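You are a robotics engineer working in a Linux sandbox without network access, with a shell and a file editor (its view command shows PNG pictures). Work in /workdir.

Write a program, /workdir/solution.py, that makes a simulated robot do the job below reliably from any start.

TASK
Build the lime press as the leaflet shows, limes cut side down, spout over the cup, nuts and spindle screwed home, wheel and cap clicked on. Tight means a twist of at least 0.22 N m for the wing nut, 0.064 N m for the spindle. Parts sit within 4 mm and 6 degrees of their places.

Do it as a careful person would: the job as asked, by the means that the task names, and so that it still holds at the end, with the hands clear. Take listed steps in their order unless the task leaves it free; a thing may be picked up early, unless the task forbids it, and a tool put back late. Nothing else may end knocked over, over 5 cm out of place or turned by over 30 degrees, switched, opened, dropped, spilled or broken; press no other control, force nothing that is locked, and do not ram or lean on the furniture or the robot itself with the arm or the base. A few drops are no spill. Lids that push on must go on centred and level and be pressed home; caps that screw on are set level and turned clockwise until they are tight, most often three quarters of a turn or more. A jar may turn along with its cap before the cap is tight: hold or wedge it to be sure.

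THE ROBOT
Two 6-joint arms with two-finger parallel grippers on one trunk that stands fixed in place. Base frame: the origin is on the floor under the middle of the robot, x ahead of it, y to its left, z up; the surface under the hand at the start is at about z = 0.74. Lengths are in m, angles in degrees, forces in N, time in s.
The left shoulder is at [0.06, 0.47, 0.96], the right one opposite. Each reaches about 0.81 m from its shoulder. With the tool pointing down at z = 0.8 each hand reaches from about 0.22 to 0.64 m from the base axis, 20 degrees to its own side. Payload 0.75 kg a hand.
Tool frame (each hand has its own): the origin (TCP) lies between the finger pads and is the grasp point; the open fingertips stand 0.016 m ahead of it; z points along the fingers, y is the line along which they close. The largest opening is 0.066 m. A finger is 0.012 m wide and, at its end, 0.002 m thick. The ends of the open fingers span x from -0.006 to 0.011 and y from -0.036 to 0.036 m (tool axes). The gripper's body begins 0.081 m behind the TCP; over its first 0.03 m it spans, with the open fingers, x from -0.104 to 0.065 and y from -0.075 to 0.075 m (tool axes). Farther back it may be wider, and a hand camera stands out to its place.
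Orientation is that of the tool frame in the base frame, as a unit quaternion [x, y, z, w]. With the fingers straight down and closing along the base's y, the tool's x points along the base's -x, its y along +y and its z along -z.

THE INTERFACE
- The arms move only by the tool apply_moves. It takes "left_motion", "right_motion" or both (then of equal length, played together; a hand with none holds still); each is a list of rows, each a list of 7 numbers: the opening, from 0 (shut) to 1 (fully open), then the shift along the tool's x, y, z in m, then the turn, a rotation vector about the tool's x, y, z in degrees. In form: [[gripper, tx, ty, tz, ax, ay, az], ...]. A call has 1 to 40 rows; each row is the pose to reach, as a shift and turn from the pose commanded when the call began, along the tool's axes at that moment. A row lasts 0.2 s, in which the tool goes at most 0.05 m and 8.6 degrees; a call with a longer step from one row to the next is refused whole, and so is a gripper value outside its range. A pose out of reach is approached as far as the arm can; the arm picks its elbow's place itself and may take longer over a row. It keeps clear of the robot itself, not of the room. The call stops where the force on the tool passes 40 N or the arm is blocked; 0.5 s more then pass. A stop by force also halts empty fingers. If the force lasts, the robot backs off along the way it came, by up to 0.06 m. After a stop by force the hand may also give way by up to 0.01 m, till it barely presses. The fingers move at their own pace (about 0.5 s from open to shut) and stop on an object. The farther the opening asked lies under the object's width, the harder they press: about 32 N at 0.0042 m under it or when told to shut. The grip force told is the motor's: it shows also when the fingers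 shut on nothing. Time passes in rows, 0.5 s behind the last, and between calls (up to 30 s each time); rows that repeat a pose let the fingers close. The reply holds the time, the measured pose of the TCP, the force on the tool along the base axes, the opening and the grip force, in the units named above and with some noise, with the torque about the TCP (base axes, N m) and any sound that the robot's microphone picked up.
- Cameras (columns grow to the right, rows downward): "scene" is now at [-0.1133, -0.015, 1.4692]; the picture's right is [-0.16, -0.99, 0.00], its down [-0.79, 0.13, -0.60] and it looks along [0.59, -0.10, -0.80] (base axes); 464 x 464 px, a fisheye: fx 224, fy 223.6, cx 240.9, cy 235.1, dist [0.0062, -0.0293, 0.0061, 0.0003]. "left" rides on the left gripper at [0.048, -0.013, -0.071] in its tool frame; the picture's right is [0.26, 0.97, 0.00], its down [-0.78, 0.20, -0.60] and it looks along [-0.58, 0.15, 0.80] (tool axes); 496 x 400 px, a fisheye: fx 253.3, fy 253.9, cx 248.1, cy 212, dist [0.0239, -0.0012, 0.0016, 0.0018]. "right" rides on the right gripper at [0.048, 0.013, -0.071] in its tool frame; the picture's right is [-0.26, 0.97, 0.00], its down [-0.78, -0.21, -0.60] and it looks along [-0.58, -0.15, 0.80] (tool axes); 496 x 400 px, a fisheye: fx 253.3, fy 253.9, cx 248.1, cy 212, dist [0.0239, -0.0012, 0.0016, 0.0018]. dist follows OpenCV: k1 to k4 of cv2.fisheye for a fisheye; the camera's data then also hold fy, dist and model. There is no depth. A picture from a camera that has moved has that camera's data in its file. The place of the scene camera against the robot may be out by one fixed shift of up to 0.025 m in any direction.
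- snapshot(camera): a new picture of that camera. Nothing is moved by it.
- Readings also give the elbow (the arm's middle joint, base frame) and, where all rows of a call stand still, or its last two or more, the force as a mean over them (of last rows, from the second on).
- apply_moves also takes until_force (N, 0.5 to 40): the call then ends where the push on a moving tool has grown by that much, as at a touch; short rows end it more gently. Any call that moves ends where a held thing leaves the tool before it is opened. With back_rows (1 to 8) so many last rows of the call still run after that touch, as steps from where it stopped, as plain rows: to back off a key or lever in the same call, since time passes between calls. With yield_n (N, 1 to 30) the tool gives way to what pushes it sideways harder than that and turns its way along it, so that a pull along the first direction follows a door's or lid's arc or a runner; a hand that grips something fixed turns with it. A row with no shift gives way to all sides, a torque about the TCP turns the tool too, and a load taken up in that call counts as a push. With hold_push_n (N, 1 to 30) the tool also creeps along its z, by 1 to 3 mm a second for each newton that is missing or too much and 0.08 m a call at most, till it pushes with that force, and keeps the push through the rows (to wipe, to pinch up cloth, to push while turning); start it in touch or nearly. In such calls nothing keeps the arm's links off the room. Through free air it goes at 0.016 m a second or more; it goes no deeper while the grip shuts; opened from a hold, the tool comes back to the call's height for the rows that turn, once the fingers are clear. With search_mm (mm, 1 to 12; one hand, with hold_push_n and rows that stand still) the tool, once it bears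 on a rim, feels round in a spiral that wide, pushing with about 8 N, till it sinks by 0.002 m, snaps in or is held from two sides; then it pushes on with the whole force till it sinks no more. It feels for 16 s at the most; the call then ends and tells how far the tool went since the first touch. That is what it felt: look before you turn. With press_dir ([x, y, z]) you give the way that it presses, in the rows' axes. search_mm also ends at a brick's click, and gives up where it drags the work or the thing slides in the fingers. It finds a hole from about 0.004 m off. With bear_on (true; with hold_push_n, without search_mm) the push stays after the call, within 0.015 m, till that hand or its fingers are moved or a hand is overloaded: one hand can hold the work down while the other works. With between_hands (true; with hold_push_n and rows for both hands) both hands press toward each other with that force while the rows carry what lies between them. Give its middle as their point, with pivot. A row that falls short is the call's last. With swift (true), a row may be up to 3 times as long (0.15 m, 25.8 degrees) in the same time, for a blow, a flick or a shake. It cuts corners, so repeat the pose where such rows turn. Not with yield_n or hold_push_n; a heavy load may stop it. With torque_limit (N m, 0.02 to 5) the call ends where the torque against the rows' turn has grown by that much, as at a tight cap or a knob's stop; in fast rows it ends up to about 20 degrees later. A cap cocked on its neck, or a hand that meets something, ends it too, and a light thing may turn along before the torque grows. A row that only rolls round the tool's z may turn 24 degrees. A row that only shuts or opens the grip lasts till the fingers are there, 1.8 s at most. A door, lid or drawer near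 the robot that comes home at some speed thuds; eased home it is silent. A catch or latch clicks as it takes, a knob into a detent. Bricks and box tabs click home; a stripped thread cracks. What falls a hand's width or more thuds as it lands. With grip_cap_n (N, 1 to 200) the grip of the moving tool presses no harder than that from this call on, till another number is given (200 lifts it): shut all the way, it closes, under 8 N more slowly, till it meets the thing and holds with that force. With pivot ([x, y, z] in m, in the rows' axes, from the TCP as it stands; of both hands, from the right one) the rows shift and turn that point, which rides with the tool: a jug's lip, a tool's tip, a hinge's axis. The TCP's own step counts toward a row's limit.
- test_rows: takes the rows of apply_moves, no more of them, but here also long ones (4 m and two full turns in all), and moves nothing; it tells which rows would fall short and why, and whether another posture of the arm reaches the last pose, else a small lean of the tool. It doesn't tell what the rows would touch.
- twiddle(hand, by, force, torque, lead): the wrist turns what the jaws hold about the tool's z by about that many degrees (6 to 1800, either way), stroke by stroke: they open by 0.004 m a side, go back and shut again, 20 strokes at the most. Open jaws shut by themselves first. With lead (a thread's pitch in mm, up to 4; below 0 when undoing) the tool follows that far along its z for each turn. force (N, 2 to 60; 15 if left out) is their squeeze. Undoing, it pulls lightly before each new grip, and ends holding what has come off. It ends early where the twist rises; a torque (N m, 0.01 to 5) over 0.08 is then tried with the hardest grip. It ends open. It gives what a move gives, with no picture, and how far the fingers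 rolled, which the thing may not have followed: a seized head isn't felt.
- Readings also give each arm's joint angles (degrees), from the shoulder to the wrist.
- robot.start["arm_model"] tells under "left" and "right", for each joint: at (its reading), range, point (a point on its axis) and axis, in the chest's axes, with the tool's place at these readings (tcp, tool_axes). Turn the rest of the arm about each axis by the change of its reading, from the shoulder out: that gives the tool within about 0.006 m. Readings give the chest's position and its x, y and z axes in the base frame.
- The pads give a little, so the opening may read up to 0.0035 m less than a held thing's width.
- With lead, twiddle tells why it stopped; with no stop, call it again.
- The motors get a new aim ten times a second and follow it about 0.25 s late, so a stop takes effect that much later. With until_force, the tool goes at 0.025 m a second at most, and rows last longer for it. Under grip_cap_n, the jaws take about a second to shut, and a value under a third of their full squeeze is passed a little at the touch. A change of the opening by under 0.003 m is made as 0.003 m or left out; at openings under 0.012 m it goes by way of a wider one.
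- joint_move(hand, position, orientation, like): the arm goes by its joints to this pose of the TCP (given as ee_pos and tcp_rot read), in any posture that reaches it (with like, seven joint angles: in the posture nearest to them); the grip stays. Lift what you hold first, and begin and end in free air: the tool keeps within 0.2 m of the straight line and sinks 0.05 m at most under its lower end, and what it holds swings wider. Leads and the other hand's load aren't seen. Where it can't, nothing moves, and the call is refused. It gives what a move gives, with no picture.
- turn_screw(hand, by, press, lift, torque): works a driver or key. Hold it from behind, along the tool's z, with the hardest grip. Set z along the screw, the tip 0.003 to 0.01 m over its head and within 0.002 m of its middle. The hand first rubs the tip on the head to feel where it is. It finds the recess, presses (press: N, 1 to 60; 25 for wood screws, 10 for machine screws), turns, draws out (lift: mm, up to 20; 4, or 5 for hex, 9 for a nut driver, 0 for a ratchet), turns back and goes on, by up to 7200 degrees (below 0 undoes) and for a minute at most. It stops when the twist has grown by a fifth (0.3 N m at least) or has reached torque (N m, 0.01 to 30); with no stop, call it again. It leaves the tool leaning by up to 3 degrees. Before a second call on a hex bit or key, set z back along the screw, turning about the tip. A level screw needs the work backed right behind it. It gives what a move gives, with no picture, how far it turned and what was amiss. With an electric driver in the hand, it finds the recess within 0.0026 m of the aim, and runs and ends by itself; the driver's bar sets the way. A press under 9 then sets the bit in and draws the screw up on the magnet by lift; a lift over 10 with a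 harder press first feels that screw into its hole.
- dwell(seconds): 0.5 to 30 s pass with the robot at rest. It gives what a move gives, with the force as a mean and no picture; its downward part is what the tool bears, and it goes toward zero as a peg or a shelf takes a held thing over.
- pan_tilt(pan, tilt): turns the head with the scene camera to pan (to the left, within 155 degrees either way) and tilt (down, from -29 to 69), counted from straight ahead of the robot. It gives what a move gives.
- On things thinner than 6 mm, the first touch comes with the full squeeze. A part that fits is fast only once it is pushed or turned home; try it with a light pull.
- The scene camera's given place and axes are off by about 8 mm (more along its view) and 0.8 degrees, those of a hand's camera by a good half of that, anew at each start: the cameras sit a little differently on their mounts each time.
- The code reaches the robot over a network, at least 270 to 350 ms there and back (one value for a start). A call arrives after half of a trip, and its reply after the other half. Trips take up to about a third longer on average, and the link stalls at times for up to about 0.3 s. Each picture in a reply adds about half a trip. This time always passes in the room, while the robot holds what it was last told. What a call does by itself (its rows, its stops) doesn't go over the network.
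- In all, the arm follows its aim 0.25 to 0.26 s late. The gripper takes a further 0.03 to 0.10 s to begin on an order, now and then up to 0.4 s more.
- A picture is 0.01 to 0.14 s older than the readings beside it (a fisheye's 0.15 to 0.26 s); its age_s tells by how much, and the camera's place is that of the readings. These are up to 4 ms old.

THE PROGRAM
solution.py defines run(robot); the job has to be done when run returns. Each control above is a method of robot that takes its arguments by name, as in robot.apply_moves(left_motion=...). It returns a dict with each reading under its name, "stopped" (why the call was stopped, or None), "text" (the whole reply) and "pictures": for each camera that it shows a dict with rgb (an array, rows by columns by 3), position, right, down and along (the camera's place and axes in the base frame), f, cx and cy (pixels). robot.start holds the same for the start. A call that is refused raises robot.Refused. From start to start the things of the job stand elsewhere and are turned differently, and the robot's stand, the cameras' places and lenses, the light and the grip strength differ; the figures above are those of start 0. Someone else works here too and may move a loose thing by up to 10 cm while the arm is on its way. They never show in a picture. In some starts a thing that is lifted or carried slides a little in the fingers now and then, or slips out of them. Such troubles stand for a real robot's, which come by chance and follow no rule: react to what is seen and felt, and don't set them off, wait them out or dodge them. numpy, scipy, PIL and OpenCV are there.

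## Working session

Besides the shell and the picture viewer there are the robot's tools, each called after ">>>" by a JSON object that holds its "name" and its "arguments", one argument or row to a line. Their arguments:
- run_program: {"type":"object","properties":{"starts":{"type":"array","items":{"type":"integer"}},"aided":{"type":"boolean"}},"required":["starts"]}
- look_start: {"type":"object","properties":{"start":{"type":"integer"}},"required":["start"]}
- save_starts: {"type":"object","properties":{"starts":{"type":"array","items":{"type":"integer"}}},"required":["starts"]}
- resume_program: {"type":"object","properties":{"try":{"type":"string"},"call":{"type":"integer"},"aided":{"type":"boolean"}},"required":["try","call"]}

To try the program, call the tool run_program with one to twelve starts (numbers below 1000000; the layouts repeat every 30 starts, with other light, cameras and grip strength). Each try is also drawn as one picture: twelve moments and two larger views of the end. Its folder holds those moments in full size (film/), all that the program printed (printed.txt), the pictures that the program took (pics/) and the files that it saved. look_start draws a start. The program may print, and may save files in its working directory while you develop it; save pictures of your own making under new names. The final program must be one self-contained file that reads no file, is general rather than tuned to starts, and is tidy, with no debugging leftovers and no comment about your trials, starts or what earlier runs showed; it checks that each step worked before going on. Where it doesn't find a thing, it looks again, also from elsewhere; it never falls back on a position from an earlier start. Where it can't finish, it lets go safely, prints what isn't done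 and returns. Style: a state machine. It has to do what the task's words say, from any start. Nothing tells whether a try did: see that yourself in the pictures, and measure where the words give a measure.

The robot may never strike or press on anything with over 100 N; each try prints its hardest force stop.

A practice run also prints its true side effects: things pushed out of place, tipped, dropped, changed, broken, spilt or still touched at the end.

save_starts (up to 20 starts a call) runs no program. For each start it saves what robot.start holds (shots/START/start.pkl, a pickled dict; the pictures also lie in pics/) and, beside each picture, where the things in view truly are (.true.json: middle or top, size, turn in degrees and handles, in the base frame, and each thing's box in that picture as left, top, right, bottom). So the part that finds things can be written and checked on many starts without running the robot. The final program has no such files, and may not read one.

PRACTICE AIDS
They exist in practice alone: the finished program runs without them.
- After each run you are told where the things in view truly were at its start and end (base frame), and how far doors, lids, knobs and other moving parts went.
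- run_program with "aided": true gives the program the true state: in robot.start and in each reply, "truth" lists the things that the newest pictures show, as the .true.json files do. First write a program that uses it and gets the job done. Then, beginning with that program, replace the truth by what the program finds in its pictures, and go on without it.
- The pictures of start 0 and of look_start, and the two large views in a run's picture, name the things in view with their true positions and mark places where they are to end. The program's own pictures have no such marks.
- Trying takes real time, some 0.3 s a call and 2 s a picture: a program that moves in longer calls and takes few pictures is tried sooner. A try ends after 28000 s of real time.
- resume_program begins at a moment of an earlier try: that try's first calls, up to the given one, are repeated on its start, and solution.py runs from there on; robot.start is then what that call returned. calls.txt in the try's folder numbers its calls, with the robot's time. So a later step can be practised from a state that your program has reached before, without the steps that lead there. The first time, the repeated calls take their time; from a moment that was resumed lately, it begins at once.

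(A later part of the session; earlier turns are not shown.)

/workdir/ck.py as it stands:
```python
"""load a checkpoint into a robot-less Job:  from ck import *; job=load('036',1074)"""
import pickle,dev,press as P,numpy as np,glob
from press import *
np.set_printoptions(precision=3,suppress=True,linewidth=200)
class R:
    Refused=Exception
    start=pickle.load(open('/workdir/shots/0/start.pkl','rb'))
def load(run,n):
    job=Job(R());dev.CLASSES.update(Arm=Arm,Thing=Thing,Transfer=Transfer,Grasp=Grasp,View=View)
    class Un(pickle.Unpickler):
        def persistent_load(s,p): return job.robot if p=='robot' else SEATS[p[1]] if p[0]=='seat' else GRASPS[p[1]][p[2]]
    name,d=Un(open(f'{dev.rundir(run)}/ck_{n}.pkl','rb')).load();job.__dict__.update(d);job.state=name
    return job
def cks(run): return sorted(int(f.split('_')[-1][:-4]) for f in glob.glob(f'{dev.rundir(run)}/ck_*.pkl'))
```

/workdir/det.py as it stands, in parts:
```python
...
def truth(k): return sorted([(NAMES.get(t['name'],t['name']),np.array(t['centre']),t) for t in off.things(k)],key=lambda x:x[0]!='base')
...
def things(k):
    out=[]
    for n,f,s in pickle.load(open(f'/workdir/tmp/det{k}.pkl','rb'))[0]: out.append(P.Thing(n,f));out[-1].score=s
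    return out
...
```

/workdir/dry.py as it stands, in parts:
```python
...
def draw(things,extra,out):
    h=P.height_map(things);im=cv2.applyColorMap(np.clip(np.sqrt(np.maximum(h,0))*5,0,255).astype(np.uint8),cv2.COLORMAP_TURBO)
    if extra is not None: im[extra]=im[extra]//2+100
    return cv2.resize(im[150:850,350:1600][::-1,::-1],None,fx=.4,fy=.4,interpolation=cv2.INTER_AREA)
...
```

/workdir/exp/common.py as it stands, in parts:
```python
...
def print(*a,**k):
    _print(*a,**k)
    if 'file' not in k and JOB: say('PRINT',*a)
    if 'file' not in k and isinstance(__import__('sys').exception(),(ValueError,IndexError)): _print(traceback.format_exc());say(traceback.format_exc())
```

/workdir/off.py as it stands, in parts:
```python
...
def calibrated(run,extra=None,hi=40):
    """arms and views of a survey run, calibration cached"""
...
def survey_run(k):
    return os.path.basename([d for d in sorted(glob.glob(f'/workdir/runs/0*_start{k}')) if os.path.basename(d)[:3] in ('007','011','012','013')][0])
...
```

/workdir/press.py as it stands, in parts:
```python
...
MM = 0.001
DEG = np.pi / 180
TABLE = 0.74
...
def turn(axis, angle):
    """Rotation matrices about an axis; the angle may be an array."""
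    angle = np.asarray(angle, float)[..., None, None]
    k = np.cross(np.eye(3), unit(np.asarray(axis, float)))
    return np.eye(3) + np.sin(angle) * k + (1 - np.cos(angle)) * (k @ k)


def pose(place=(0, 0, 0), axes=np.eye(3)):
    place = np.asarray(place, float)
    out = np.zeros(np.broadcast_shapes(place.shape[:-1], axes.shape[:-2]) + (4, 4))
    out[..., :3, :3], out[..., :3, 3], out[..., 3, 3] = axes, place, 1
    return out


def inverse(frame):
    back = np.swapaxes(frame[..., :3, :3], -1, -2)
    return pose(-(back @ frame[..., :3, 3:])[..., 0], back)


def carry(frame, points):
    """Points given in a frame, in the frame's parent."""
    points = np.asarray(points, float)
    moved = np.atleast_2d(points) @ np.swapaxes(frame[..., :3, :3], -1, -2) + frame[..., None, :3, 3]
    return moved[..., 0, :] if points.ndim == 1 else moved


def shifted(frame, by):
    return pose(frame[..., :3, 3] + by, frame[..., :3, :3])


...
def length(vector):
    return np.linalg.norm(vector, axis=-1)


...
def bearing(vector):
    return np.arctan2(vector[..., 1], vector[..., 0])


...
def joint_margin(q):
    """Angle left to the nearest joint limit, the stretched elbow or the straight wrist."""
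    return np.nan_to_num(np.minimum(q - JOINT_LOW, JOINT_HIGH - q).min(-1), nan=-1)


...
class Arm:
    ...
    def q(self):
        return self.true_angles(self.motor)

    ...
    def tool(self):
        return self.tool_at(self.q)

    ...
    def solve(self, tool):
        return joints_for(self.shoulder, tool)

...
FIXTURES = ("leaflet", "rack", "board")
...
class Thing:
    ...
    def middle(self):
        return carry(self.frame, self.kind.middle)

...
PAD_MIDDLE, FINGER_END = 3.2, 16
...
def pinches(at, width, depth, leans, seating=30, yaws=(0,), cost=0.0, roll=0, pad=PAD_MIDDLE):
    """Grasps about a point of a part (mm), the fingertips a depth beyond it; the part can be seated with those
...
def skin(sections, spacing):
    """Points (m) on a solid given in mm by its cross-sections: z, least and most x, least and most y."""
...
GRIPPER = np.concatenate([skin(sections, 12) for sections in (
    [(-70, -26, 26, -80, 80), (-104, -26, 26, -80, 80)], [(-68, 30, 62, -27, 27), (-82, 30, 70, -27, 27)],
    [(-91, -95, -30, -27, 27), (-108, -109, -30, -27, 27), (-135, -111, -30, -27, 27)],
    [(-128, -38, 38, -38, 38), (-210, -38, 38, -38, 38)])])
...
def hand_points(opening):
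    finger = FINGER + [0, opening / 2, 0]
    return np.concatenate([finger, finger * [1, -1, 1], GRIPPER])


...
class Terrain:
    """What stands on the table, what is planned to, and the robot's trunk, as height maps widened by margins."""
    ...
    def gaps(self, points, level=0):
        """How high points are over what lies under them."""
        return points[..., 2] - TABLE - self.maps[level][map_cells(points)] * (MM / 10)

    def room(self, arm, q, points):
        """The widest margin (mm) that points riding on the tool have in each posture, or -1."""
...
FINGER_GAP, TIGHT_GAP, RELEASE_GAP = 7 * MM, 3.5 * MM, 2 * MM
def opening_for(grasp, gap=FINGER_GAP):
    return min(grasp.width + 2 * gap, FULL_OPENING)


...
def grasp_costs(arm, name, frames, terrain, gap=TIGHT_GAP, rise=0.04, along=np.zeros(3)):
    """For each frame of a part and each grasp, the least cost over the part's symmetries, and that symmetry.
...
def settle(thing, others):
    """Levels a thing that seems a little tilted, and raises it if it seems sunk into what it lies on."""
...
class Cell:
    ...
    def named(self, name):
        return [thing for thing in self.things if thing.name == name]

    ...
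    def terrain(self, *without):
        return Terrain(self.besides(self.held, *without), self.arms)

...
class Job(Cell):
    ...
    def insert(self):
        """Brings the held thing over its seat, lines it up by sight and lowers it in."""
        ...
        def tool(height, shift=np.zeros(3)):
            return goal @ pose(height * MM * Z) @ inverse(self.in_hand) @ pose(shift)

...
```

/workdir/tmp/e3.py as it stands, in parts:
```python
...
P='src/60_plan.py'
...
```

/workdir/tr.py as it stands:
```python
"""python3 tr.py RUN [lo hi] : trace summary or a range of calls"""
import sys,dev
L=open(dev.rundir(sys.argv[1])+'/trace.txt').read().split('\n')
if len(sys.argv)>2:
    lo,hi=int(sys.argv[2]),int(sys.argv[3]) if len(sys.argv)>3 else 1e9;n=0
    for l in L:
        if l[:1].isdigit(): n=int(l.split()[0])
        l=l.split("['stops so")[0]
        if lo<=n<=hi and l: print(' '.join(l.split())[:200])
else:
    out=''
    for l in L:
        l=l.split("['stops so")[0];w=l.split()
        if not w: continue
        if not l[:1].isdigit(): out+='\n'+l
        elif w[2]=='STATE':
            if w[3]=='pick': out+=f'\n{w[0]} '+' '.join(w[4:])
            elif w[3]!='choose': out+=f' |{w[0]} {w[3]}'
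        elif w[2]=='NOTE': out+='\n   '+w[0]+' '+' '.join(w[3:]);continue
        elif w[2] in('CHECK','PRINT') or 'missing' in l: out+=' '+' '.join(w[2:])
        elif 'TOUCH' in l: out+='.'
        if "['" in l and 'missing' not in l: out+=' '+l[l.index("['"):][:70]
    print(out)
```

```bash
cd /workdir && python3 tr.py 037 | cut -c1-260 | sed 's/CHECK [a-z]* //g' | tail -60; grep -E "CENTRE" runs/037_start89/trace.txt | cut -c1-200;  grep -A14 "STATE pick.*lime" runs/037_start89/trace.txt | grep -o "open 0.0 -> [0-9.]* sq[0-9]*" | tr '\n' ';'; grep "HELD lime" runs/037_start89/trace.txt | cut -c1-90; cat tmp/dry2_1.txt
```

```text
 |0 survey |38 locate [('board', 0.32), ('nut', 0.32)] missing ['nut'] |42 search |68 locate [('board', 0.32), ('nut', 0.32)] missing []
78 left pan stage w3 lean0. |87 put_down. |94 drag
111 left cap stage w18 lean30 PRINT pick: the cap isn't where it should be |115 recover |116 search |121 locate [('board', 0.32), ('nut', 0.32)] missing []
121 left cup seat w50 lean0. |131 insert. |145 check [-1.2 0.5 -0.1] [ 0.4 -0.9 -0. ] True
149 left strainer seat w55 lean0. |158 insert.. |171 check [-1.5 0. -0.2] [-0.2 0.1 -0. ] True
179 left pan seat w3 lean0. |188 insert.. |200 check [1. 0.3 0.1] [ 0. -0.1 -0.5] True
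204 left ring seat w4 lean0. |214 insert.. |227 check [ 1.3 -0.6 0.1] [ 0.1 -0. -0. ] True
231 left sieve seat w11 lean0. |240 insert.. |251 check [-0.6 -0.8 -0.9] [-0.3 0.1 0. ] True |255 check [ 0.9 0.3 -0.1] [-0. -0.2 -0.4] True
259 right lime stage w44 lean12. |272 put_down.
279 left lime seat w44 lean25. |290 insert.. |302 check [-2.2 1.2 0.3] [0. 0. 0.] True
306 right lime stage w44 lean0. |316 put_down.
323 left lime seat w44 lean25. |334 insert.. |345 check [-0.2 -1.3 0.1] [-0.2 -0.1 -0. ] True
349 right lime stage w44 lean12. |361 put_down.
368 left lime seat w44 lean25. |378 insert.. |389 check [-0.4 2.4 0.7] [0.1 0.3 0. ] True
393 left plate seat w23 lean0. |404 insert.. |415 check [-0.6 0.3 0.8] [-0. -0. -0.] True |419 check [1.1 0.3 0. ] [-0. -0.1 -0.4] True |423 centre
428 right sleeve stage w18 lean20. |438 put_down.
445 left sleeve seat w18 lean0. |457 insert.. |472 check [-0.1 -0.1 0. ] [-0.2 -0.1 0. ] True
476 right sleeve stage w18 lean50. |486 put_down.
493 left sleeve seat w18 lean0. |503 insert.. |518 check [ 0.3 -0.3 -0.1] [0. 0.2 0. ] True
522 right crossbar stage w30 lean0. |532 put_down.
539 left crossbar seat w30 lean0. |550 insert.. |565 check [-0.7 0.2 -0.4] [-0. 0. 0.1] True
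569 right washer stage w21 lean0. |579 put_down.
586 left washer seat w21 lean0. |596 insert.. |611 check [-0.1 -0.1 -0.3] [-0.1 0.2 -0. ] True
615 right washer stage w21 lean0. |625 put_down.
632 left washer seat w21 lean0. |642 insert... |659 check [-0.1 0.6 -0.3] [-0.2 0.2 0. ] True
663 right nut stage w39 lean40. |673 put_down.
680 left nut seat w17 lean0. |690 insert.... |706 screw |753 check [1.9 1. 0.2] [ 0.2 -0.1 -51.3] True
758 right nut stage w11 lean90. |769 put_down.
776 right nut stage w39 lean50. |785 put_down.
792 left nut seat w17 lean0. |802 insert... |814 screw |865 check [-0.1 -0.3 0.2] [ -0. 0.1 -58.6] True |870 centre |874 nudge. |887 centre
891 right spindle stage w28 lean90. |901 put_down.
908 left spindle seat w28 lean40. |919 insert...... |946 regrip. |957 screw |982 check [-1.4 -0.5 1.5] [ 1.3 0.8 147.8] True
987 right wheel stage w56 lean0. |997 put_down.
1004 left wheel seat w56 lean0. |1014 insert.. |1026 click........ |1038 press....... ['heard: snap'] |1052 check [-0.1 0.4 0.8] [-0.1 -0.2 -0. ] True
1056 right cap stage w18 lean30. |1068 put_down.
1075 left cap seat w18 lean0. |1085 insert... |1106 click.... ['heard: snap'] |1113 check [-0.2 0.2 0.5] [-0.1 -0.2 0. ] True |1117 finish |1118 report PRINT the press is built PRINT clock 2617.0 calls 1118 cpu 231 real 2238
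428 1075s/762 CENTRE ring[ 1.4  0.5 -0. ] plate[ 0.7 -0.4  0.7]
874 2111s/1742 CENTRE ring[-2.9  0.4  0.4] plate[ 0.7 -0.4  0.7]
891 2144s/1767 CENTRE ring[-0.8  0.2  0.8] plate[-3.1 -0.7  1. ]
open 0.0 -> 41.1 sq9;open 0.0 -> 41.9 sq10;open 0.0 -> 41.1 sq10;open 0.0 -> 41.6 sq10;open 0.0 -> 41.9 sq10;open 0.0 -> 41.3 sq10;274 729s/549    fit HELD lime [274] 0.42 [-0.8 -0.1 -0.2] [ 0. -0. -0.] 0.1s
292 775s/578    fit HELD lime [292] 0.45 [ 0.6  0.3 -0.7] [-0.  0. -0.] 0.1s
294 779s/581    fit HELD lime [294] 0.46 [ 1.  -0.2 -2.3] [-0.  0. -0.] 0.1s
299 786s/587    fit HELD lime [299] 0.50 [-0.4  0.2 -0.8] [-0. -0. -0.] 0.1s
318 830s/616    fit HELD lime [318] 0.35 [ 0.9 -0.2 -0.5] [0. 0. 0.] 0.1s
336 874s/644    fit HELD lime [336] 0.45 [-1.7  0.1 -0.7] [-0. -0.  0.] 0.1s
338 878s/648    fit HELD lime [338] 0.43 [-1.8  0.  -0.4] [ 0. -0. -0.] 0.1s
342 884s/653    fit HELD lime [342] 0.46 [-3.6  0.3  0. ] [-0. -0.  0.] 0.1s
363 930s/679    fit HELD lime [363] 0.41 [-0.1 -0.4  0.5] [0. 0. 0.] 0.1s
380 976s/707    fit HELD lime [380] 0.47 [-2.2 -0.3 -0.8] [ 0. -0. -0.] 0.1s
382 980s/711    fit HELD lime [382] 0.38 [-1.8  0.4 -0.9] [-0. -0.  0.] 0.1s
386 986s/716    fit HELD lime [386] 0.45 [-7.4  0.7  3.6] [-0.  0.  0.] 0.0s
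0: panL || [0.46 0.2 ] 142 nutR50 nutR50 spindleL45 32 71s
1: panL plateL || [0.45 0.2 ] 146 nutR50 nutR60 spindleL45 34 79s
2: panL plateL strainerL || [0.42 0.21] 163 nutR60 nutR50 spindleL45 36 62s
3: panL plateL spindleR30 || [0.46 0.18] 140 nutR50 nutR50 spindleL45 34 82s
4: panL plateL strainerL || [0.39 0.2 ] -67 cupR nutR50 nutR55 spindleL45 36 79s
5: panL plateL || [0.43 0.2 ] 145 nutR50 nutR60 spindleL45 34 60s
6: panL plateL || [0.43 0.18] 140 cupR nutR50 nutR50 spindleL45 37 64s
7: panL plateL || [0.43 0.2 ] 154 cupR sleeveR60 nutR50 nutR50 spindleL45 34 79s
8: plateL strainerL nutL50 || [0.43 0.2 ] 150 nutR60 spindleL55 FAILED the cap can't be brought to its place as it seems to lie None 33 64s
9: panL plateL || [0.45 0.2 ] 150 nutR50 nutR50 spindleL45 33 67s
10: || [0.45 0.2 ] 145 nutL60 nutR50 spindleL45 32 61s
11: panL plateL || [0.43 0.18] 140 nutR50 nutR50 spindleL50 33 72s
12: panL plateL strainerL || [0.33 0.14] 102 nutR50 nutR50 spindleL45 37 66s
13: panL plateL || [0.43 0.2 ] 150 nutR50 nutR50 spindleL45 34 65s
14: panL plateL strainerL || [0.4  0.21] 171 nutR!0 nutR50 nutR60 spindleL45 34 75s
15: panL strainerL || [0.39 0.18] -75 nutR50 nutR50 spindleL45 33 59s
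16: panL spindleR || [0.46 0.18] 140 nutR50!2 nutL50 nutR50 spindleL45 33 62s
17: panL || [0.46 0.2 ] 148 nutR50 nutR50 spindleL45 33 60s
18: panL plateL strainerL || [0.42 0.2 ] 159 nutR50 nutR50 spindleL45 36 64s
19: || [0.42 0.16] 132 nutR50 nutR50 spindleL45 32 56s
20: panL plateL strainerL spindleL || [0.43 0.16] 149 cupR nutR50 nutL50 spindleL55 38 70s
21: plateL || [0.37 0.16] 134 nutR50 nutR60 spindleL45 34 58s
22: panL plateL || [0.42 0.2 ] 158 cupR nutR60 nutR50 spindleL45 35 74s
23: panL plateL || [0.46 0.21] 150 nutR50 nutR50 spindleL45 33 62s
24: panL plateL || [0.43 0.2 ] 152 cupR sleeveR50 nutR50 nutR50 spindleL45 36 78s
25: missing ['cap'] strainerL || [0.33 0.12] -90 nutR50 spindleL50 31 53s
26: panL plateL || [0.43 0.2 ] 149 nutR60 nutR50 spindleL45 34 60s
27: panL plateL || [0.42 0.2 ] 156 nutR50 nutR50 spindleL55 35 58s
28: panL plateL || [0.42 0.2 ] 155 cupR nutR50 nutR50 spindleL55 36 78s
```

View /workdir/runs/037_start89/film.png

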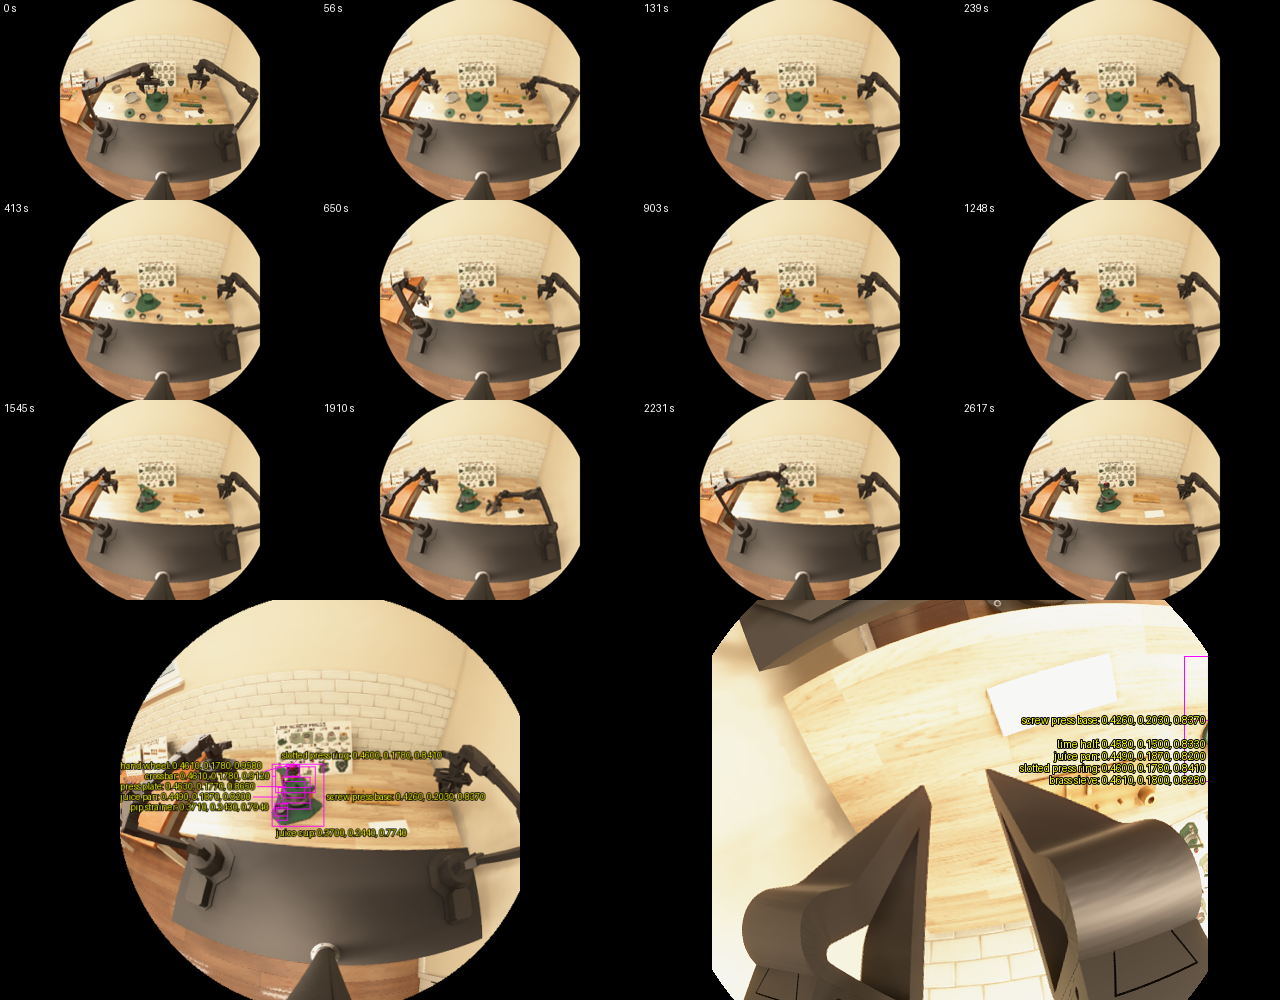

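```bash
cd /workdir && cat > tmp/t1.py <<'E'
import sys;sys.path.insert(0,'/workdir')
from ck import *
import det,off,dry
job=load('037',891);pl=job.named('plate')[0];arm=job.arms[0]
print(job.state,job.nudges,grasp_costs(arm,'plate',pl.frame[None],job.terrain(pl),FINGER_GAP)[0],grasp_costs(arm,'plate',pl.frame[None],job.terrain(pl),9*MM)[0])
T=det.things(8);cap=[t for t in T if t.name=='cap'][0];print(cap.middle,cap.frame[:3,2],cap.score,[t for t in det.truth(8) if t[0]=='cap'])
settle(cap,T);arms=job.arms
for terr in (Terrain([],arms),Terrain([t for t in T if t.name in FIXTURES],arms)):
    for a in arms: print(a.side,grasp_costs(a,'cap',cap.frame[None],terr)[0].round(1))
cv2.imwrite('/workdir/tmp/a.png',cv2.resize(np.hstack([dry.draw(T,None,None),cv2.imread('/workdir/tmp/dry8.png')]),None,fx=1.3,fy=1.3))
E
python3 tmp/t1.py; python3 tr.py 037 1085 1112 | cut -c1-150| sed 's/ [0-9]*s\/[0-9]*//'
```

```text
pick 0 [[inf inf inf inf inf inf inf inf inf inf]] [[8.153 8.206 8.257 8.416   inf   inf   inf   inf   inf   inf]]
[ 0.646 -0.051  0.75 ] [-0.027  0.014  1.   ] 0.5005069393422282 []
left [[inf inf inf inf inf inf inf inf inf inf inf inf inf inf inf inf inf inf inf inf inf]]
right [[inf inf inf inf inf inf inf inf inf 5.  4.6 inf inf inf inf inf inf inf inf inf inf]]
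left [[inf inf inf inf inf inf inf inf inf inf inf inf inf inf inf inf inf inf inf inf inf]]
right [[inf inf inf inf inf inf inf inf inf inf inf inf inf inf inf inf inf inf inf inf inf]]
1085 l 4 [275. 106.9 784.9] err [-0.9 0.5 -0.2] [-0.1 -0.1 0.1] F [-0.8 1.2 -5.6] op16.6
1085 STATE insert left cap seat w18 lean0
1086 l 21 [ 483.7 198.2 1023.4] err [ 1.3 1. -0.4] [-0.3 -0.3 -0.2] F [-10.8 6.7 -4.4] op16.6
1087 fit HELD cap [1087] 0.54 [-0.3 -0.1 -0. ] [-0.3 0. 0. ] 0.1s
1087 fit base [1087] 0.49 [-0.6 -0.3 0.2] [0. 0.1 0.1] 0.1s
1087 fit wheel [1087] 0.49 [ 0.4 -0. -0.2] [ 0. -0. -0.] 0.0s
1088 l 7 [ 466.5 174.1 1004.1] err [-0.8 0.9 -0. ] [ 0.1 -0. -0.1] F [12.2 -8.7 2.1] op16.6
1089 fit HELD cap [1089] 0.55 [-0.2 -0.1 -0.1] [-0.3 0.4 0. ] 0.1s
1089 fit base [1087, 1089] 0.52 [0.3 0.1 0. ] [-0. -0. -0.] 0.1s
1089 fit wheel [1087, 1089] 0.47 [-0. 0.1 -0.3] [ 0. -0. 0.] 0.1s
1090 l 2 [ 466.4 174.4 1000.6] err [-1. 0.7 1.3] [-0.1 0.1 -0. ] F [12.3 -8.7 3. ] op16.6
1091 l 2 [466.4 174.4 997.6] err [-0.4 0.6 -0.5] [-0. 0.1 -0. ] F [ 8.8 -5.7 1.8] op16.6
1092 l 1 [466.4 174.4 997.6] err [-0.2 0.7 0.9] [-0. 0.1 -0.2] F [12.1 -9.3 2.6] op16.6
1093 l 1 [466.4 174.4 997.6] err [-0.1 0.6 0.7] [-0. 0.1 0. ] F [10.3 -7. 2.3] op16.6
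1094 l 1 [466.4 174.4 997.6] err [0.4 0.4 0.4] [-0. 0.1 0. ] F [ 3.6 -3.3 -1.3] op16.6
1095 l 1 [466.4 174.4 997.6] err [-0.7 0.2 -2. ] [ 0. -0.2 0. ] F [-0.1 0.7 -4.6] op16.6
1096 l 6 TOUCH [466.4 174.5 989.1] err [-0.2 0.2 -3.7] [-0.1 -0.4 0.1] F [ 8.6 -5.9 2.6] op16.6
1097 fit HELD cap [1097] 0.57 [-0.1 -0.1 -0.3] [-0.4 0.3 0. ] 0.1s
1098 l 2 [ 466.5 174.3 1003.9] err [0.7 0.3 0.1] [-0.1 -0.3 0.1] F [-10.6 7. -3.4] op16.6
1099 fit HELD cap [1099] 0.56 [-0.2 -0.1 -0.1] [-0.3 0.5 0. ] 0.1s
1099 fit base [1087, 1099] 0.50 [ 0. 0.2 -0. ] [-0. 0. -0.] 0.1s
1099 fit wheel [1087, 1099] 0.48 [ 0.1 -0.1 -0.2] [ 0. -0. 0.] 0.1s
1100 l 2 [ 466.3 174.5 1000.6] err [ 0.5 -0. 0.8] [-0. 0. 0.1] F [ 1.7 -1.6 3. ] op16.6
1101 l 2 [466.3 174.5 997.6] err [-0.5 0.2 0.2] [-0. -0.1 0.1] F [ 1.8 -0.6 2.7] op16.6
1102 l 1 [466.3 174.5 997.6] err [1.3 0.1 0.3] [-0. 0.4 0.1] F [-2.7 1.7 -2.7] op16.6
1103 l 1 [466.3 174.5 997.6] err [ 0. -0.1 1. ] [ 0.1 -0.2 -0.3] F [10.7 -7.7 0.5] op16.6
1104 l 4 TOUCH [466.3 174.5 989.1] err [-0.1 -0.3 -0.6] [ 0.1 -0.2 -0.1] F [ 1.4 -0.5 2.7] op16.6
1105 fit HELD cap [1105] 0.57 [-0.1 -0.1 -0.4] [-0.3 0.1 0. ] 0.1s
1106 l 1 TOUCH [466.3 174.5 984.8] err [-0.4 -0.2 -2.5] [ 0.1 -0.3 -0. ] F [ 3.9 -2. 10.6] op16.6
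1106 STATE click left cap seat w18 lean0
1107 l 1 TOUCH [466.5 174.1 984.3] err [ 0.1 -0.1 -3.2] [-0. -0.2 0. ] F [ 4.8 -3.8 3.6] op16.6
1108 l 2 TOUCH [466.5 174.1 981.3] err [ 0.2 -0.1 -6.1] [-0. -0.7 0. ] F [ 6.2 -5.1 7.5] op16.6
1109 l 2 TOUCH [466.5 174.1 978.3] err [ 0.3 -0. -9. ] [-0. -1. -0.1] F [ 1.5 -0.8 8.1] op16.6
1110 l 2 TOUCH [466.5 174.1 975.3] err [ 0.2 0.4 -11.1] [ 0. -1.1 -0.1] F [-3.4 2.6 12.8] op16.6 ['heard: snap']
1112 l open 25.0 -> 24.7 sq0 moved [0.1 0.1 0.1]
```

View /workdir/tmp/a.png

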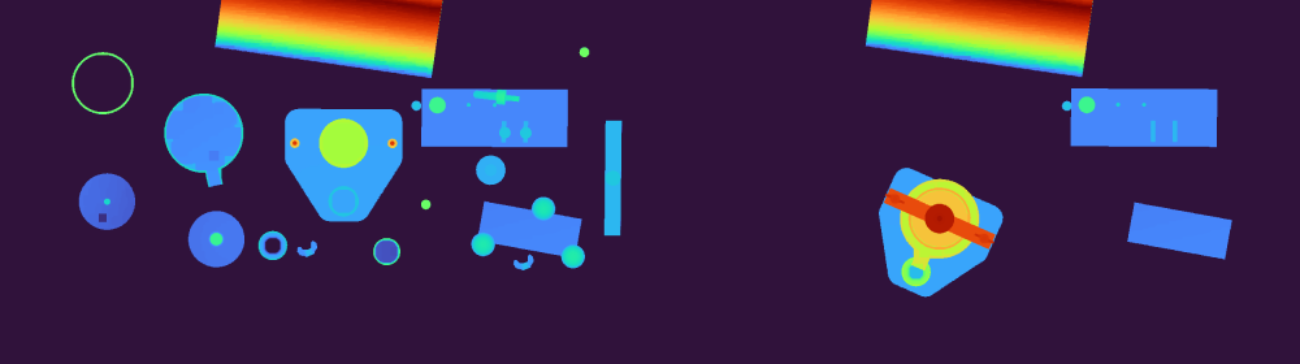

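```bash
cd /workdir && sed -n 1,60p src/16_parts.py | grep -n -A4 -E '"rack"|"cap"' | cut -c1-170; cat > tmp/t1.py <<'E'
import sys;sys.path.insert(0,'/workdir')
from ck import *
import det,off,dry
print([j['range'] for j in R.start['arm_model']['right']['joints']] if 'joints' in R.start['arm_model']['right'] else R.start['arm_model']['right'].keys())
arms,_=off.calibrated(off.survey_run(8));arm=arms[1];print(arm.offset/DEG,arm.sag/DEG)
T=det.things(8);cap=[t for t in T if t.name=='cap'][0];settle(cap,T);print(cap.frame[:3,3])
terr=Terrain([t for t in T if t.name in FIXTURES],arms)
for h,d,pad in((9,5,3.2),(13,4,3.2),(13,3,3.2),(14,2,3.2),(13,3,0),(13,3,7)):
  print('h',h,'depth',d,'pad',pad)
  for lean in (-60,-55,-50,-45,-40,40,45,50,55,60):
    g=pinches((0,0,h),18,d,[lean],pad=pad)[0];yaw=np.arange(0,360,2.5)
    tools=cap.frame@pose(axes=turn(Z,yaw*DEG))@g.tool;q=arm.solve(tools);m=np.minimum(joint_margin(q),joint_margin(arm.solve(shifted(tools,.04*Z))))/DEG
    ok=m>0
    if not ok.any(): continue
    gp=terr.gaps(carry(tools[ok],hand_points(opening_for(g,TIGHT_GAP))),0).min(1)*1e3;room=terr.room(arm,q[ok],hand_points(opening_for(g,TIGHT_GAP)))
    good=room>=0
    print('  lean',lean,'n',ok.sum(),'best gap',gp.max().round(1),[(int(bearing(t[:3,2])/DEG),round(float(a),1),int(r)) for t,a,r in zip(tools[ok][good],m[ok][good],room[good])])
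E
python3 tmp/t1.py
```

```text
42:    "rack": Kind("wood", 8, 360, block((-55, 55), (-140, 140), (0, 8)), tube(7.5, 15.5, 8, 40, (24, 110, 0)),
43-                 *[lathe([(0, 8), (3.2, 8), (3.2, 22), (0, 22)], (25, y, 0)) for y in (0, 50)],
44-                 *[block((-46, -6), (y - 4, y + 4), (8, 16)) for y in (-18, -60)], spacing=3),
45-    "board": Kind("white", 8, 180, block((-38, 38), (-95, 95), (0, 8)), spacing=3),
46-    "pan": Kind("steel", 28, 0, lathe([(0, 0), (40, 0), (40, 7), (75.8, 7), (75.8, 9.8), (0, 9.8)]),
--
59:    "cap": Kind("red", 16, 0, lathe([(5.2, 0), (9, 0), (9, 13.5), (5, 18), (0, 18)]), falls=[90, 180], spacing=1),
60-    "sleeve": Kind("brass", 50, 0, tube(4.4, 8.9, 0, 50), rests=[90], spacing=1.5),
dict_keys(['at', 'range', 'point', 'axis', 'slides', 'tcp', 'tool_axes'])
[-0.99  -0.024  0.6    2.052  0.979 -2.126] [ 0.    -0.025 -0.157 -0.175  0.273  0.   ]
[ 0.646 -0.051  0.741]
h 9 depth 5 pad 3.2
  lean -60 n 17 best gap -26.6 []
  lean -55 n 18 best gap -13.3 []
  lean -50 n 20 best gap -15.6 []
  lean -45 n 16 best gap -14.6 []
  lean -40 n 10 best gap -27.6 []
  lean 40 n 8 best gap -27.2 []
  lean 45 n 17 best gap -19.7 []
  lean 50 n 21 best gap -14.7 []
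  lean 55 n 18 best gap -8.8 []
  lean 60 n 18 best gap -8.0 []
h 13 depth 4 pad 3.2
  lean -60 n 18 best gap -22.1 []
  lean -55 n 18 best gap -8.7 []
  lean -50 n 22 best gap -4.5 []
  lean -45 n 16 best gap -9.9 []
  lean -40 n 12 best gap -14.4 []
  lean 40 n 11 best gap -22.5 []
  lean 45 n 19 best gap -9.1 []
  lean 50 n 21 best gap -10.0 []
  lean 55 n 19 best gap -4.2 []
  lean 60 n 18 best gap -0.9 [(8, 1.1, 0)]
h 13 depth 3 pad 3.2
  lean -60 n 18 best gap -21.6 []
  lean -55 n 18 best gap -8.2 []
  lean -50 n 22 best gap -3.9 []
  lean -45 n 18 best gap -9.2 []
  lean -40 n 12 best gap -13.7 []
  lean 40 n 11 best gap -21.7 []
  lean 45 n 19 best gap -8.4 []
  lean 50 n 23 best gap -2.9 []
  lean 55 n 19 best gap -2.1 []
  lean 60 n 18 best gap -0.4 [(8, 1.3, 0)]
h 14 depth 2 pad 3.2
  lean -60 n 20 best gap -20.1 []
  lean -55 n 20 best gap -6.6 []
  lean -50 n 22 best gap -0.7 [(8, 1.1, 0)]
  lean -45 n 18 best gap -7.5 []
  lean -40 n 13 best gap -6.5 []
  lean 40 n 13 best gap -11.1 []
  lean 45 n 19 best gap -6.7 []
  lean 50 n 23 best gap -1.3 []
  lean 55 n 21 best gap 1.2 [(5, 0.3, 0), (8, 1.7, 0), (10, 2.8, 0)]
  lean 60 n 20 best gap 1.1 [(5, 0.4, 0), (8, 1.7, 0)]
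h 13 depth 3 pad 0
  lean -60 n 18 best gap -18.9 []
  lean -55 n 18 best gap -5.5 []
  lean -50 n 22 best gap -2.1 []
  lean -45 n 16 best gap -7.0 []
  lean -40 n 10 best gap -17.0 []
  lean 40 n 13 best gap -17.6 []
  lean 45 n 19 best gap -10.6 []
  lean 50 n 23 best gap -3.9 []
  lean 55 n 18 best gap -3.0 []
  lean 60 n 18 best gap -3.2 []
h 13 depth 3 pad 7
  lean -60 n 18 best gap -24.9 []
  lean -55 n 19 best gap -11.3 []
  lean -50 n 22 best gap -2.1 []
  lean -45 n 18 best gap -6.0 []
  lean -40 n 14 best gap -10.7 []
  lean 40 n 9 best gap -19.2 []
  lean 45 n 18 best gap -11.6 []
  lean 50 n 21 best gap -5.0 []
  lean 55 n 20 best gap -0.5 [(8, 1.1, 0)]
  lean 60 n 19 best gap 2.9 [(5, 0.0, 0), (8, 1.4, 0), (10, 2.5, 0)]
```

```bash
cd /workdir && cat > tmp/t1.py <<'E'
import sys;sys.path.insert(0,'/workdir')
from ck import *
import det,off,dry
print(R.start['arm_model']['right']['range'])
arms,_=off.calibrated(off.survey_run(8));arm=arms[1]
T=det.things(8);cap=[t for t in T if t.name=='cap'][0];settle(cap,T)
terr=Terrain([t for t in T if t.name in FIXTURES],arms);rack=[t for t in T if t.name=='rack'][0];print(carry(rack.frame,np.array([24,110,40])*MM),cap.middle)
for h,d,pad,gap in((9,5,3.2,3.5),(11,3,3.2,3.5),(11,3,3.2,2),(11,2,6,2)):
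  print('h',h,'depth',d,'pad',pad,'gap',gap)
  for lean in (-60,-55,-50,-45,45,50,55,60,65):
    g=pinches((0,0,h),18,d,[lean],pad=pad)[0];yaw=np.arange(0,360,2.5)
    tools=cap.frame@pose(axes=turn(Z,yaw*DEG))@g.tool;q=arm.solve(tools);q2=arm.solve(shifted(tools,.025*Z))
    ok=np.isfinite(q).all(1)&np.isfinite(q2).all(1)
    room=terr.room(arm,q[ok],hand_points(opening_for(g,gap*MM)));good=room>=0
    print('  lean',lean,[(int(bearing(t[:3,2])/DEG),int(r),(a[1:3]/DEG).round().tolist(),int(b[2]/DEG)) for t,a,b,r in zip(tools[ok][good],q[ok][good],q2[ok][good],room[good])])
E
python3 tmp/t1.py; python3 - <<'E'
import json,glob
for f in sorted(glob.glob('/workdir/shots/8/pics/*.true.json')):
    d=json.load(open(f));d=d if isinstance(d,list) else d.get('things',d)
    print([(t['name'],t.get('centre')) for t in d if 'cap' in t['name'] or 'parts' in t['name']])
E
```

```text
[[-175.0, 175.0], [-104.0, 70.0], [0.0, 0.0], [2.0, 178.0], [-175.0, 175.0], [-105.0, 126.0], [-175.0, 175.0]]
[ 0.647 -0.092  0.78 ] [ 0.646 -0.051  0.75 ]
h 9 depth 5 pad 3.2 gap 3.5
  lean -60 []
  lean -55 []
  lean -50 []
  lean -45 []
  lean 45 []
  lean 50 []
  lean 55 []
  lean 60 []
  lean 65 []
h 11 depth 3 pad 3.2 gap 3.5
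  lean -60 []
  lean -55 []
  lean -50 []
  lean -45 [(0, 0, [81.0, 19.0], 23), (3, 0, [77.0, 27.0], 29), (5, 0, [74.0, 32.0], 34)]
  lean 45 []
  lean 50 []
  lean 55 []
  lean 60 []
  lean 65 []
h 11 depth 3 pad 3.2 gap 2
  lean -60 []
  lean -55 []
  lean -50 []
  lean -45 [(0, 0, [81.0, 19.0], 23), (3, 0, [77.0, 27.0], 29), (5, 0, [74.0, 32.0], 34), (8, 0, [72.0, 36.0], 37)]
  lean 45 []
  lean 50 []
  lean 55 []
  lean 60 []
  lean 65 []
h 11 depth 2 pad 6 gap 2
  lean -60 []
  lean -55 []
  lean -50 []
  lean -45 []
  lean 45 [(3, 0, [79.0, 21.0], 24), (5, 0, [76.0, 28.0], 29)]
  lean 50 [(0, 0, [77.0, 27.0], 30), (3, 0, [75.0, 33.0], 34), (5, 0, [73.0, 37.0], 38), (8, 0, [71.0, 40.0], 41), (-1, 2, [82.0, 18.0], 23)]
  lean 55 [(0, 2, [75.0, 35.0], 37), (3, 0, [73.0, 39.0], 41), (5, 0, [71.0, 43.0], 44), (8, 0, [70.0, 45.0], 47), (10, 0, [69.0, 48.0], 49), (-4, 2, [82.0, 20.0], 25), (-1, 2, [78.0, 29.0], 32)]
  lean 60 [(0, 2, [74.0, 39.0], 41), (3, 2, [73.0, 43.0], 45), (5, 2, [71.0, 46.0], 48), (8, 0, [70.0, 49.0], 51), (10, 0, [69.0, 52.0], 53), (13, 0, [68.0, 54.0], 55), (-4, 4, [80.0, 27.0], 31), (-1, 4, [77.0, 34.0], 37)]
  lean 65 []
[]
[]
[]
```

```bash
cd /workdir && cat > tmp/t1.py <<'E'
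import sys;sys.path.insert(0,'/workdir')
from ck import *
import det,off,dry
arms,_=off.calibrated(off.survey_run(8));arm=arms[1]
T=det.things(8);cap=[t for t in T if t.name=='cap'][0];settle(cap,T);cap.frame=pose((*cap.middle[:2],TABLE))
rack=[t for t in T if t.name=='rack'][0];boss=carry(rack.frame,np.array([24,110,40])*MM);print(boss,cap.middle)
fine=skin([(16, -1.3, 9, 0, 2.3), (-36, -21, 23, 5, 25), (-50, -26, 28, 6, 26), (-70, -23, 23, 6, 26)], 2)
def clear(tools,gap):
    f=fine+[0,.009+gap*MM,0];P=carry(tools,np.concatenate([f,f*[1,-1,1],GRIPPER]))
    r=length(P[...,:2]-boss[:2])-.0155;z=P[...,2]-(TABLE+.04)
    d=np.where((r>0)&(z>0),np.hypot(r,z),np.maximum(r,z)).min(1)
    l=carry(inverse(rack.frame),P);on=(abs(l[...,0])<.055)&(abs(l[...,1])<.14)
    return np.minimum(d,(P[...,2]-TABLE-.008*on).min(1))*1e3
for roll in (0,-10,-20,10,20,-30,30):
  for h,d in ((9,5),(10,4),(11,3)):
    best=[]
    for lean in (-60,-55,-50,-45,45,50,55,60):
        g=pinches((0,0,h),18,d,[lean])[0].tool@pose((PAD_MIDDLE*MM,0,0),turn(Z,roll*DEG))@pose((-PAD_MIDDLE*MM,0,0));yaw=np.arange(0,360,2.5)
        tools=cap.frame@pose(axes=turn(Z,yaw*DEG))@g;q=arm.solve(tools);ok=np.minimum(joint_margin(q),joint_margin(arm.solve(shifted(tools,.04*Z))))>2*DEG
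        if ok.any():
            c=clear(tools[ok],3.5);i=c.argmax();best.append((round(float(c[i]),1),lean,int(bearing(tools[ok][i,:3,2])/DEG)))
    print(roll,h,d,sorted(best)[::-1][:4])
E
python3 tmp/t1.py
```

```text
[ 0.647 -0.092  0.78 ] [ 0.646 -0.051  0.749]
0 9 5 [(-5.7, -50, 15), (-6.2, -45, 20), (-6.5, 60, 12), (-6.6, 55, 14)]
0 10 4 [(-4.0, -50, 15), (-4.6, -45, 17), (-4.9, 45, 19), (-5.0, 60, 12)]
0 11 3 [(-2.4, -50, 12), (-3.4, 50, 14), (-3.5, 60, 12), (-3.5, 55, 12)]
-10 9 5 [(-3.9, -50, 15), (-4.8, 55, 14), (-4.9, 50, 14), (-5.4, -45, 20)]
-10 10 4 [(-2.3, -50, 12), (-3.2, 55, 12), (-3.3, 50, 14), (-3.7, -45, 17)]
-10 11 3 [(-1.2, -50, 12), (-1.6, 55, 12), (-1.7, 50, 14), (-2.7, 60, 12)]
-20 9 5 [(-2.8, 55, 14), (-3.2, -50, 15), (-3.7, 50, 17), (-5.8, -45, 20)]
-20 10 4 [(-1.3, 55, 12), (-1.6, -50, 12), (-2.1, 50, 14), (-4.1, -45, 17)]
-20 11 3 [(0.2, 55, 12), (-0.5, -50, 12), (-1.6, 50, 14), (-2.6, -45, 15)]
10 9 5 [(-7.5, -45, 20), (-7.6, -50, 15), (-8.4, 45, 22), (-8.6, 50, 14)]
10 10 4 [(-5.9, -50, 15), (-6.0, -45, 17), (-6.7, 45, 19), (-6.9, 50, 14)]
10 11 3 [(-4.3, -50, 12), (-5.0, 45, 17), (-5.2, -45, 17), (-5.3, 50, 12)]
20 9 5 [(-9.1, -45, 20), (-9.3, -50, 15), (-10.0, 45, 19), (-10.3, 50, 14)]
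20 10 4 [(-7.4, -45, 17), (-7.7, -50, 15), (-8.3, 45, 19), (-8.6, 50, 14)]
20 11 3 [(-6.0, -45, 17), (-6.0, -50, 12), (-6.7, 45, 17), (-7.0, 50, 12)]
-30 9 5 [(-4.0, 55, 14), (-4.2, -50, 15), (-5.4, 50, 17), (-6.4, -45, 17)]
-30 10 4 [(-2.5, 55, 12), (-2.5, -50, 12), (-3.6, 50, 14), (-5.8, 60, 12)]
-30 11 3 [(-1.3, 55, 12), (-2.1, -50, 12), (-3.2, 50, 14), (-4.2, -45, 15)]
30 9 5 [(-10.5, -45, 20), (-10.9, -50, 15), (-11.3, 45, 19), (-11.6, 55, 12)]
30 10 4 [(-8.8, -45, 17), (-9.2, -50, 15), (-9.6, 45, 19), (-10.1, 50, 14)]
30 11 3 [(-7.1, -45, 17), (-7.6, -50, 12), (-7.9, 45, 17), (-8.4, 50, 12)]
```

```bash
cd /workdir && python3 - <<'E'
s=open('tmp/t1.py').read()
s=s[:s.index('for roll in')].replace("return np.minimum(d,(P[...,2]-TABLE-.008*on).min(1))*1e3","return d*1e3,(P[...,2]-TABLE-.008*on).min(1)*1e3")
s+='''
for h,d in ((14,4),(15,4),(16,5),(16,6),(17,6),(18,7)):
    best=[]
    for lean in (-60,-55,-50,-45,-40,40,45,50,55,60):
        g=pinches((0,0,h),18,d,[lean])[0].tool;yaw=np.arange(0,360,2.5)
        tools=cap.frame@pose(axes=turn(Z,yaw*DEG))@g;q=arm.solve(tools);ok=np.minimum(joint_margin(q),joint_margin(arm.solve(shifted(tools,.04*Z))))>2*DEG
        if ok.any():
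            c,b=clear(tools[ok],3.5);i=np.minimum(c,b+1).argmax();best.append((round(float(c[i]),1),round(float(b[i]),1),lean,int(bearing(tools[ok][i,:3,2])/DEG)))
    print(h,d,sorted(best)[::-1][:6])
    print('    at 55:', [(int(bearing(t[:3,2])/DEG),round(float(c),1)) for g in [pinches((0,0,h),18,d,[55])[0].tool] for t in cap.frame@pose(axes=turn(Z,np.arange(0,360,5)*DEG))@g if joint_margin(arm.solve(t))>2*DEG for c in clear(t[None],3.5)[0]])
'''
open('tmp/t1.py','w').write(s)
E
python3 tmp/t1.py
```

```text
[ 0.647 -0.092  0.78 ] [ 0.646 -0.051  0.749]
14 4 [(-1.4, -1.0, 60, 12), (-1.4, -21.9, -60, 12), (-1.6, -1.0, 55, 12), (-1.7, -0.0, -50, 12), (-1.8, -8.5, -55, 12), (-1.9, -1.0, 50, 12)]
    at 55: [(14, -2.2), (19, -4.4), (24, -5.3), (44, -14.8), (49, -13.7), (54, -14.0), (59, -13.4)]
15 4 [(-0.4, -0.0, 60, 9), (-0.8, -7.5, -55, 10), (-1.0, -0.0, 55, 9), (-1.3, -20.9, -60, 12), (-1.6, 1.0, -50, 12), (-1.9, -0.0, 50, 12)]
    at 55: [(9, -1.0), (14, -2.2), (19, -3.8), (24, -5.3), (44, -13.8), (49, -13.7), (54, -14.0), (59, -13.4)]
16 5 [(-1.0, -7.0, -55, 10), (-1.4, 0.5, 60, 12), (-1.4, 0.4, 55, 12), (-1.4, -20.4, -60, 12), (-1.7, 1.3, -50, 12), (-2.0, 0.3, 50, 12)]
    at 55: [(14, -2.5), (19, -3.9), (24, -5.7), (44, -13.8), (49, -13.6), (54, -14.3), (59, -13.2)]
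16 6 [(-1.6, -0.0, 60, 12), (-1.7, -7.6, -55, 12), (-1.8, -0.2, 55, 12), (-1.9, -20.9, -60, 12), (-2.1, 0.7, -50, 12), (-2.8, -0.3, 50, 14)]
    at 55: [(14, -2.9), (19, -3.9), (24, -6.1), (44, -14.3), (49, -13.1), (54, -14.6), (59, -13.0)]
17 6 [(-1.1, 1.0, 60, 12), (-1.4, -19.9, -60, 12), (-1.5, -6.6, -55, 12), (-1.8, 0.8, 55, 12), (-2.0, 1.7, -50, 12), (-2.8, 0.7, 50, 14)]
    at 55: [(14, -2.8), (19, -3.9), (24, -6.1), (44, -14.3), (49, -13.1), (54, -14.6), (59, -13.0)]
18 7 [(-1.4, 1.5, 60, 12), (-1.6, -6.2, -55, 12), (-1.6, -19.4, -60, 12), (-2.1, 1.2, 55, 12), (-2.4, 2.1, -50, 12), (-2.9, 1.1, 50, 14)]
    at 55: [(14, -2.7), (19, -3.9), (24, -6.4), (44, -14.7), (49, -12.8), (54, -14.4), (59, -12.8)]
```

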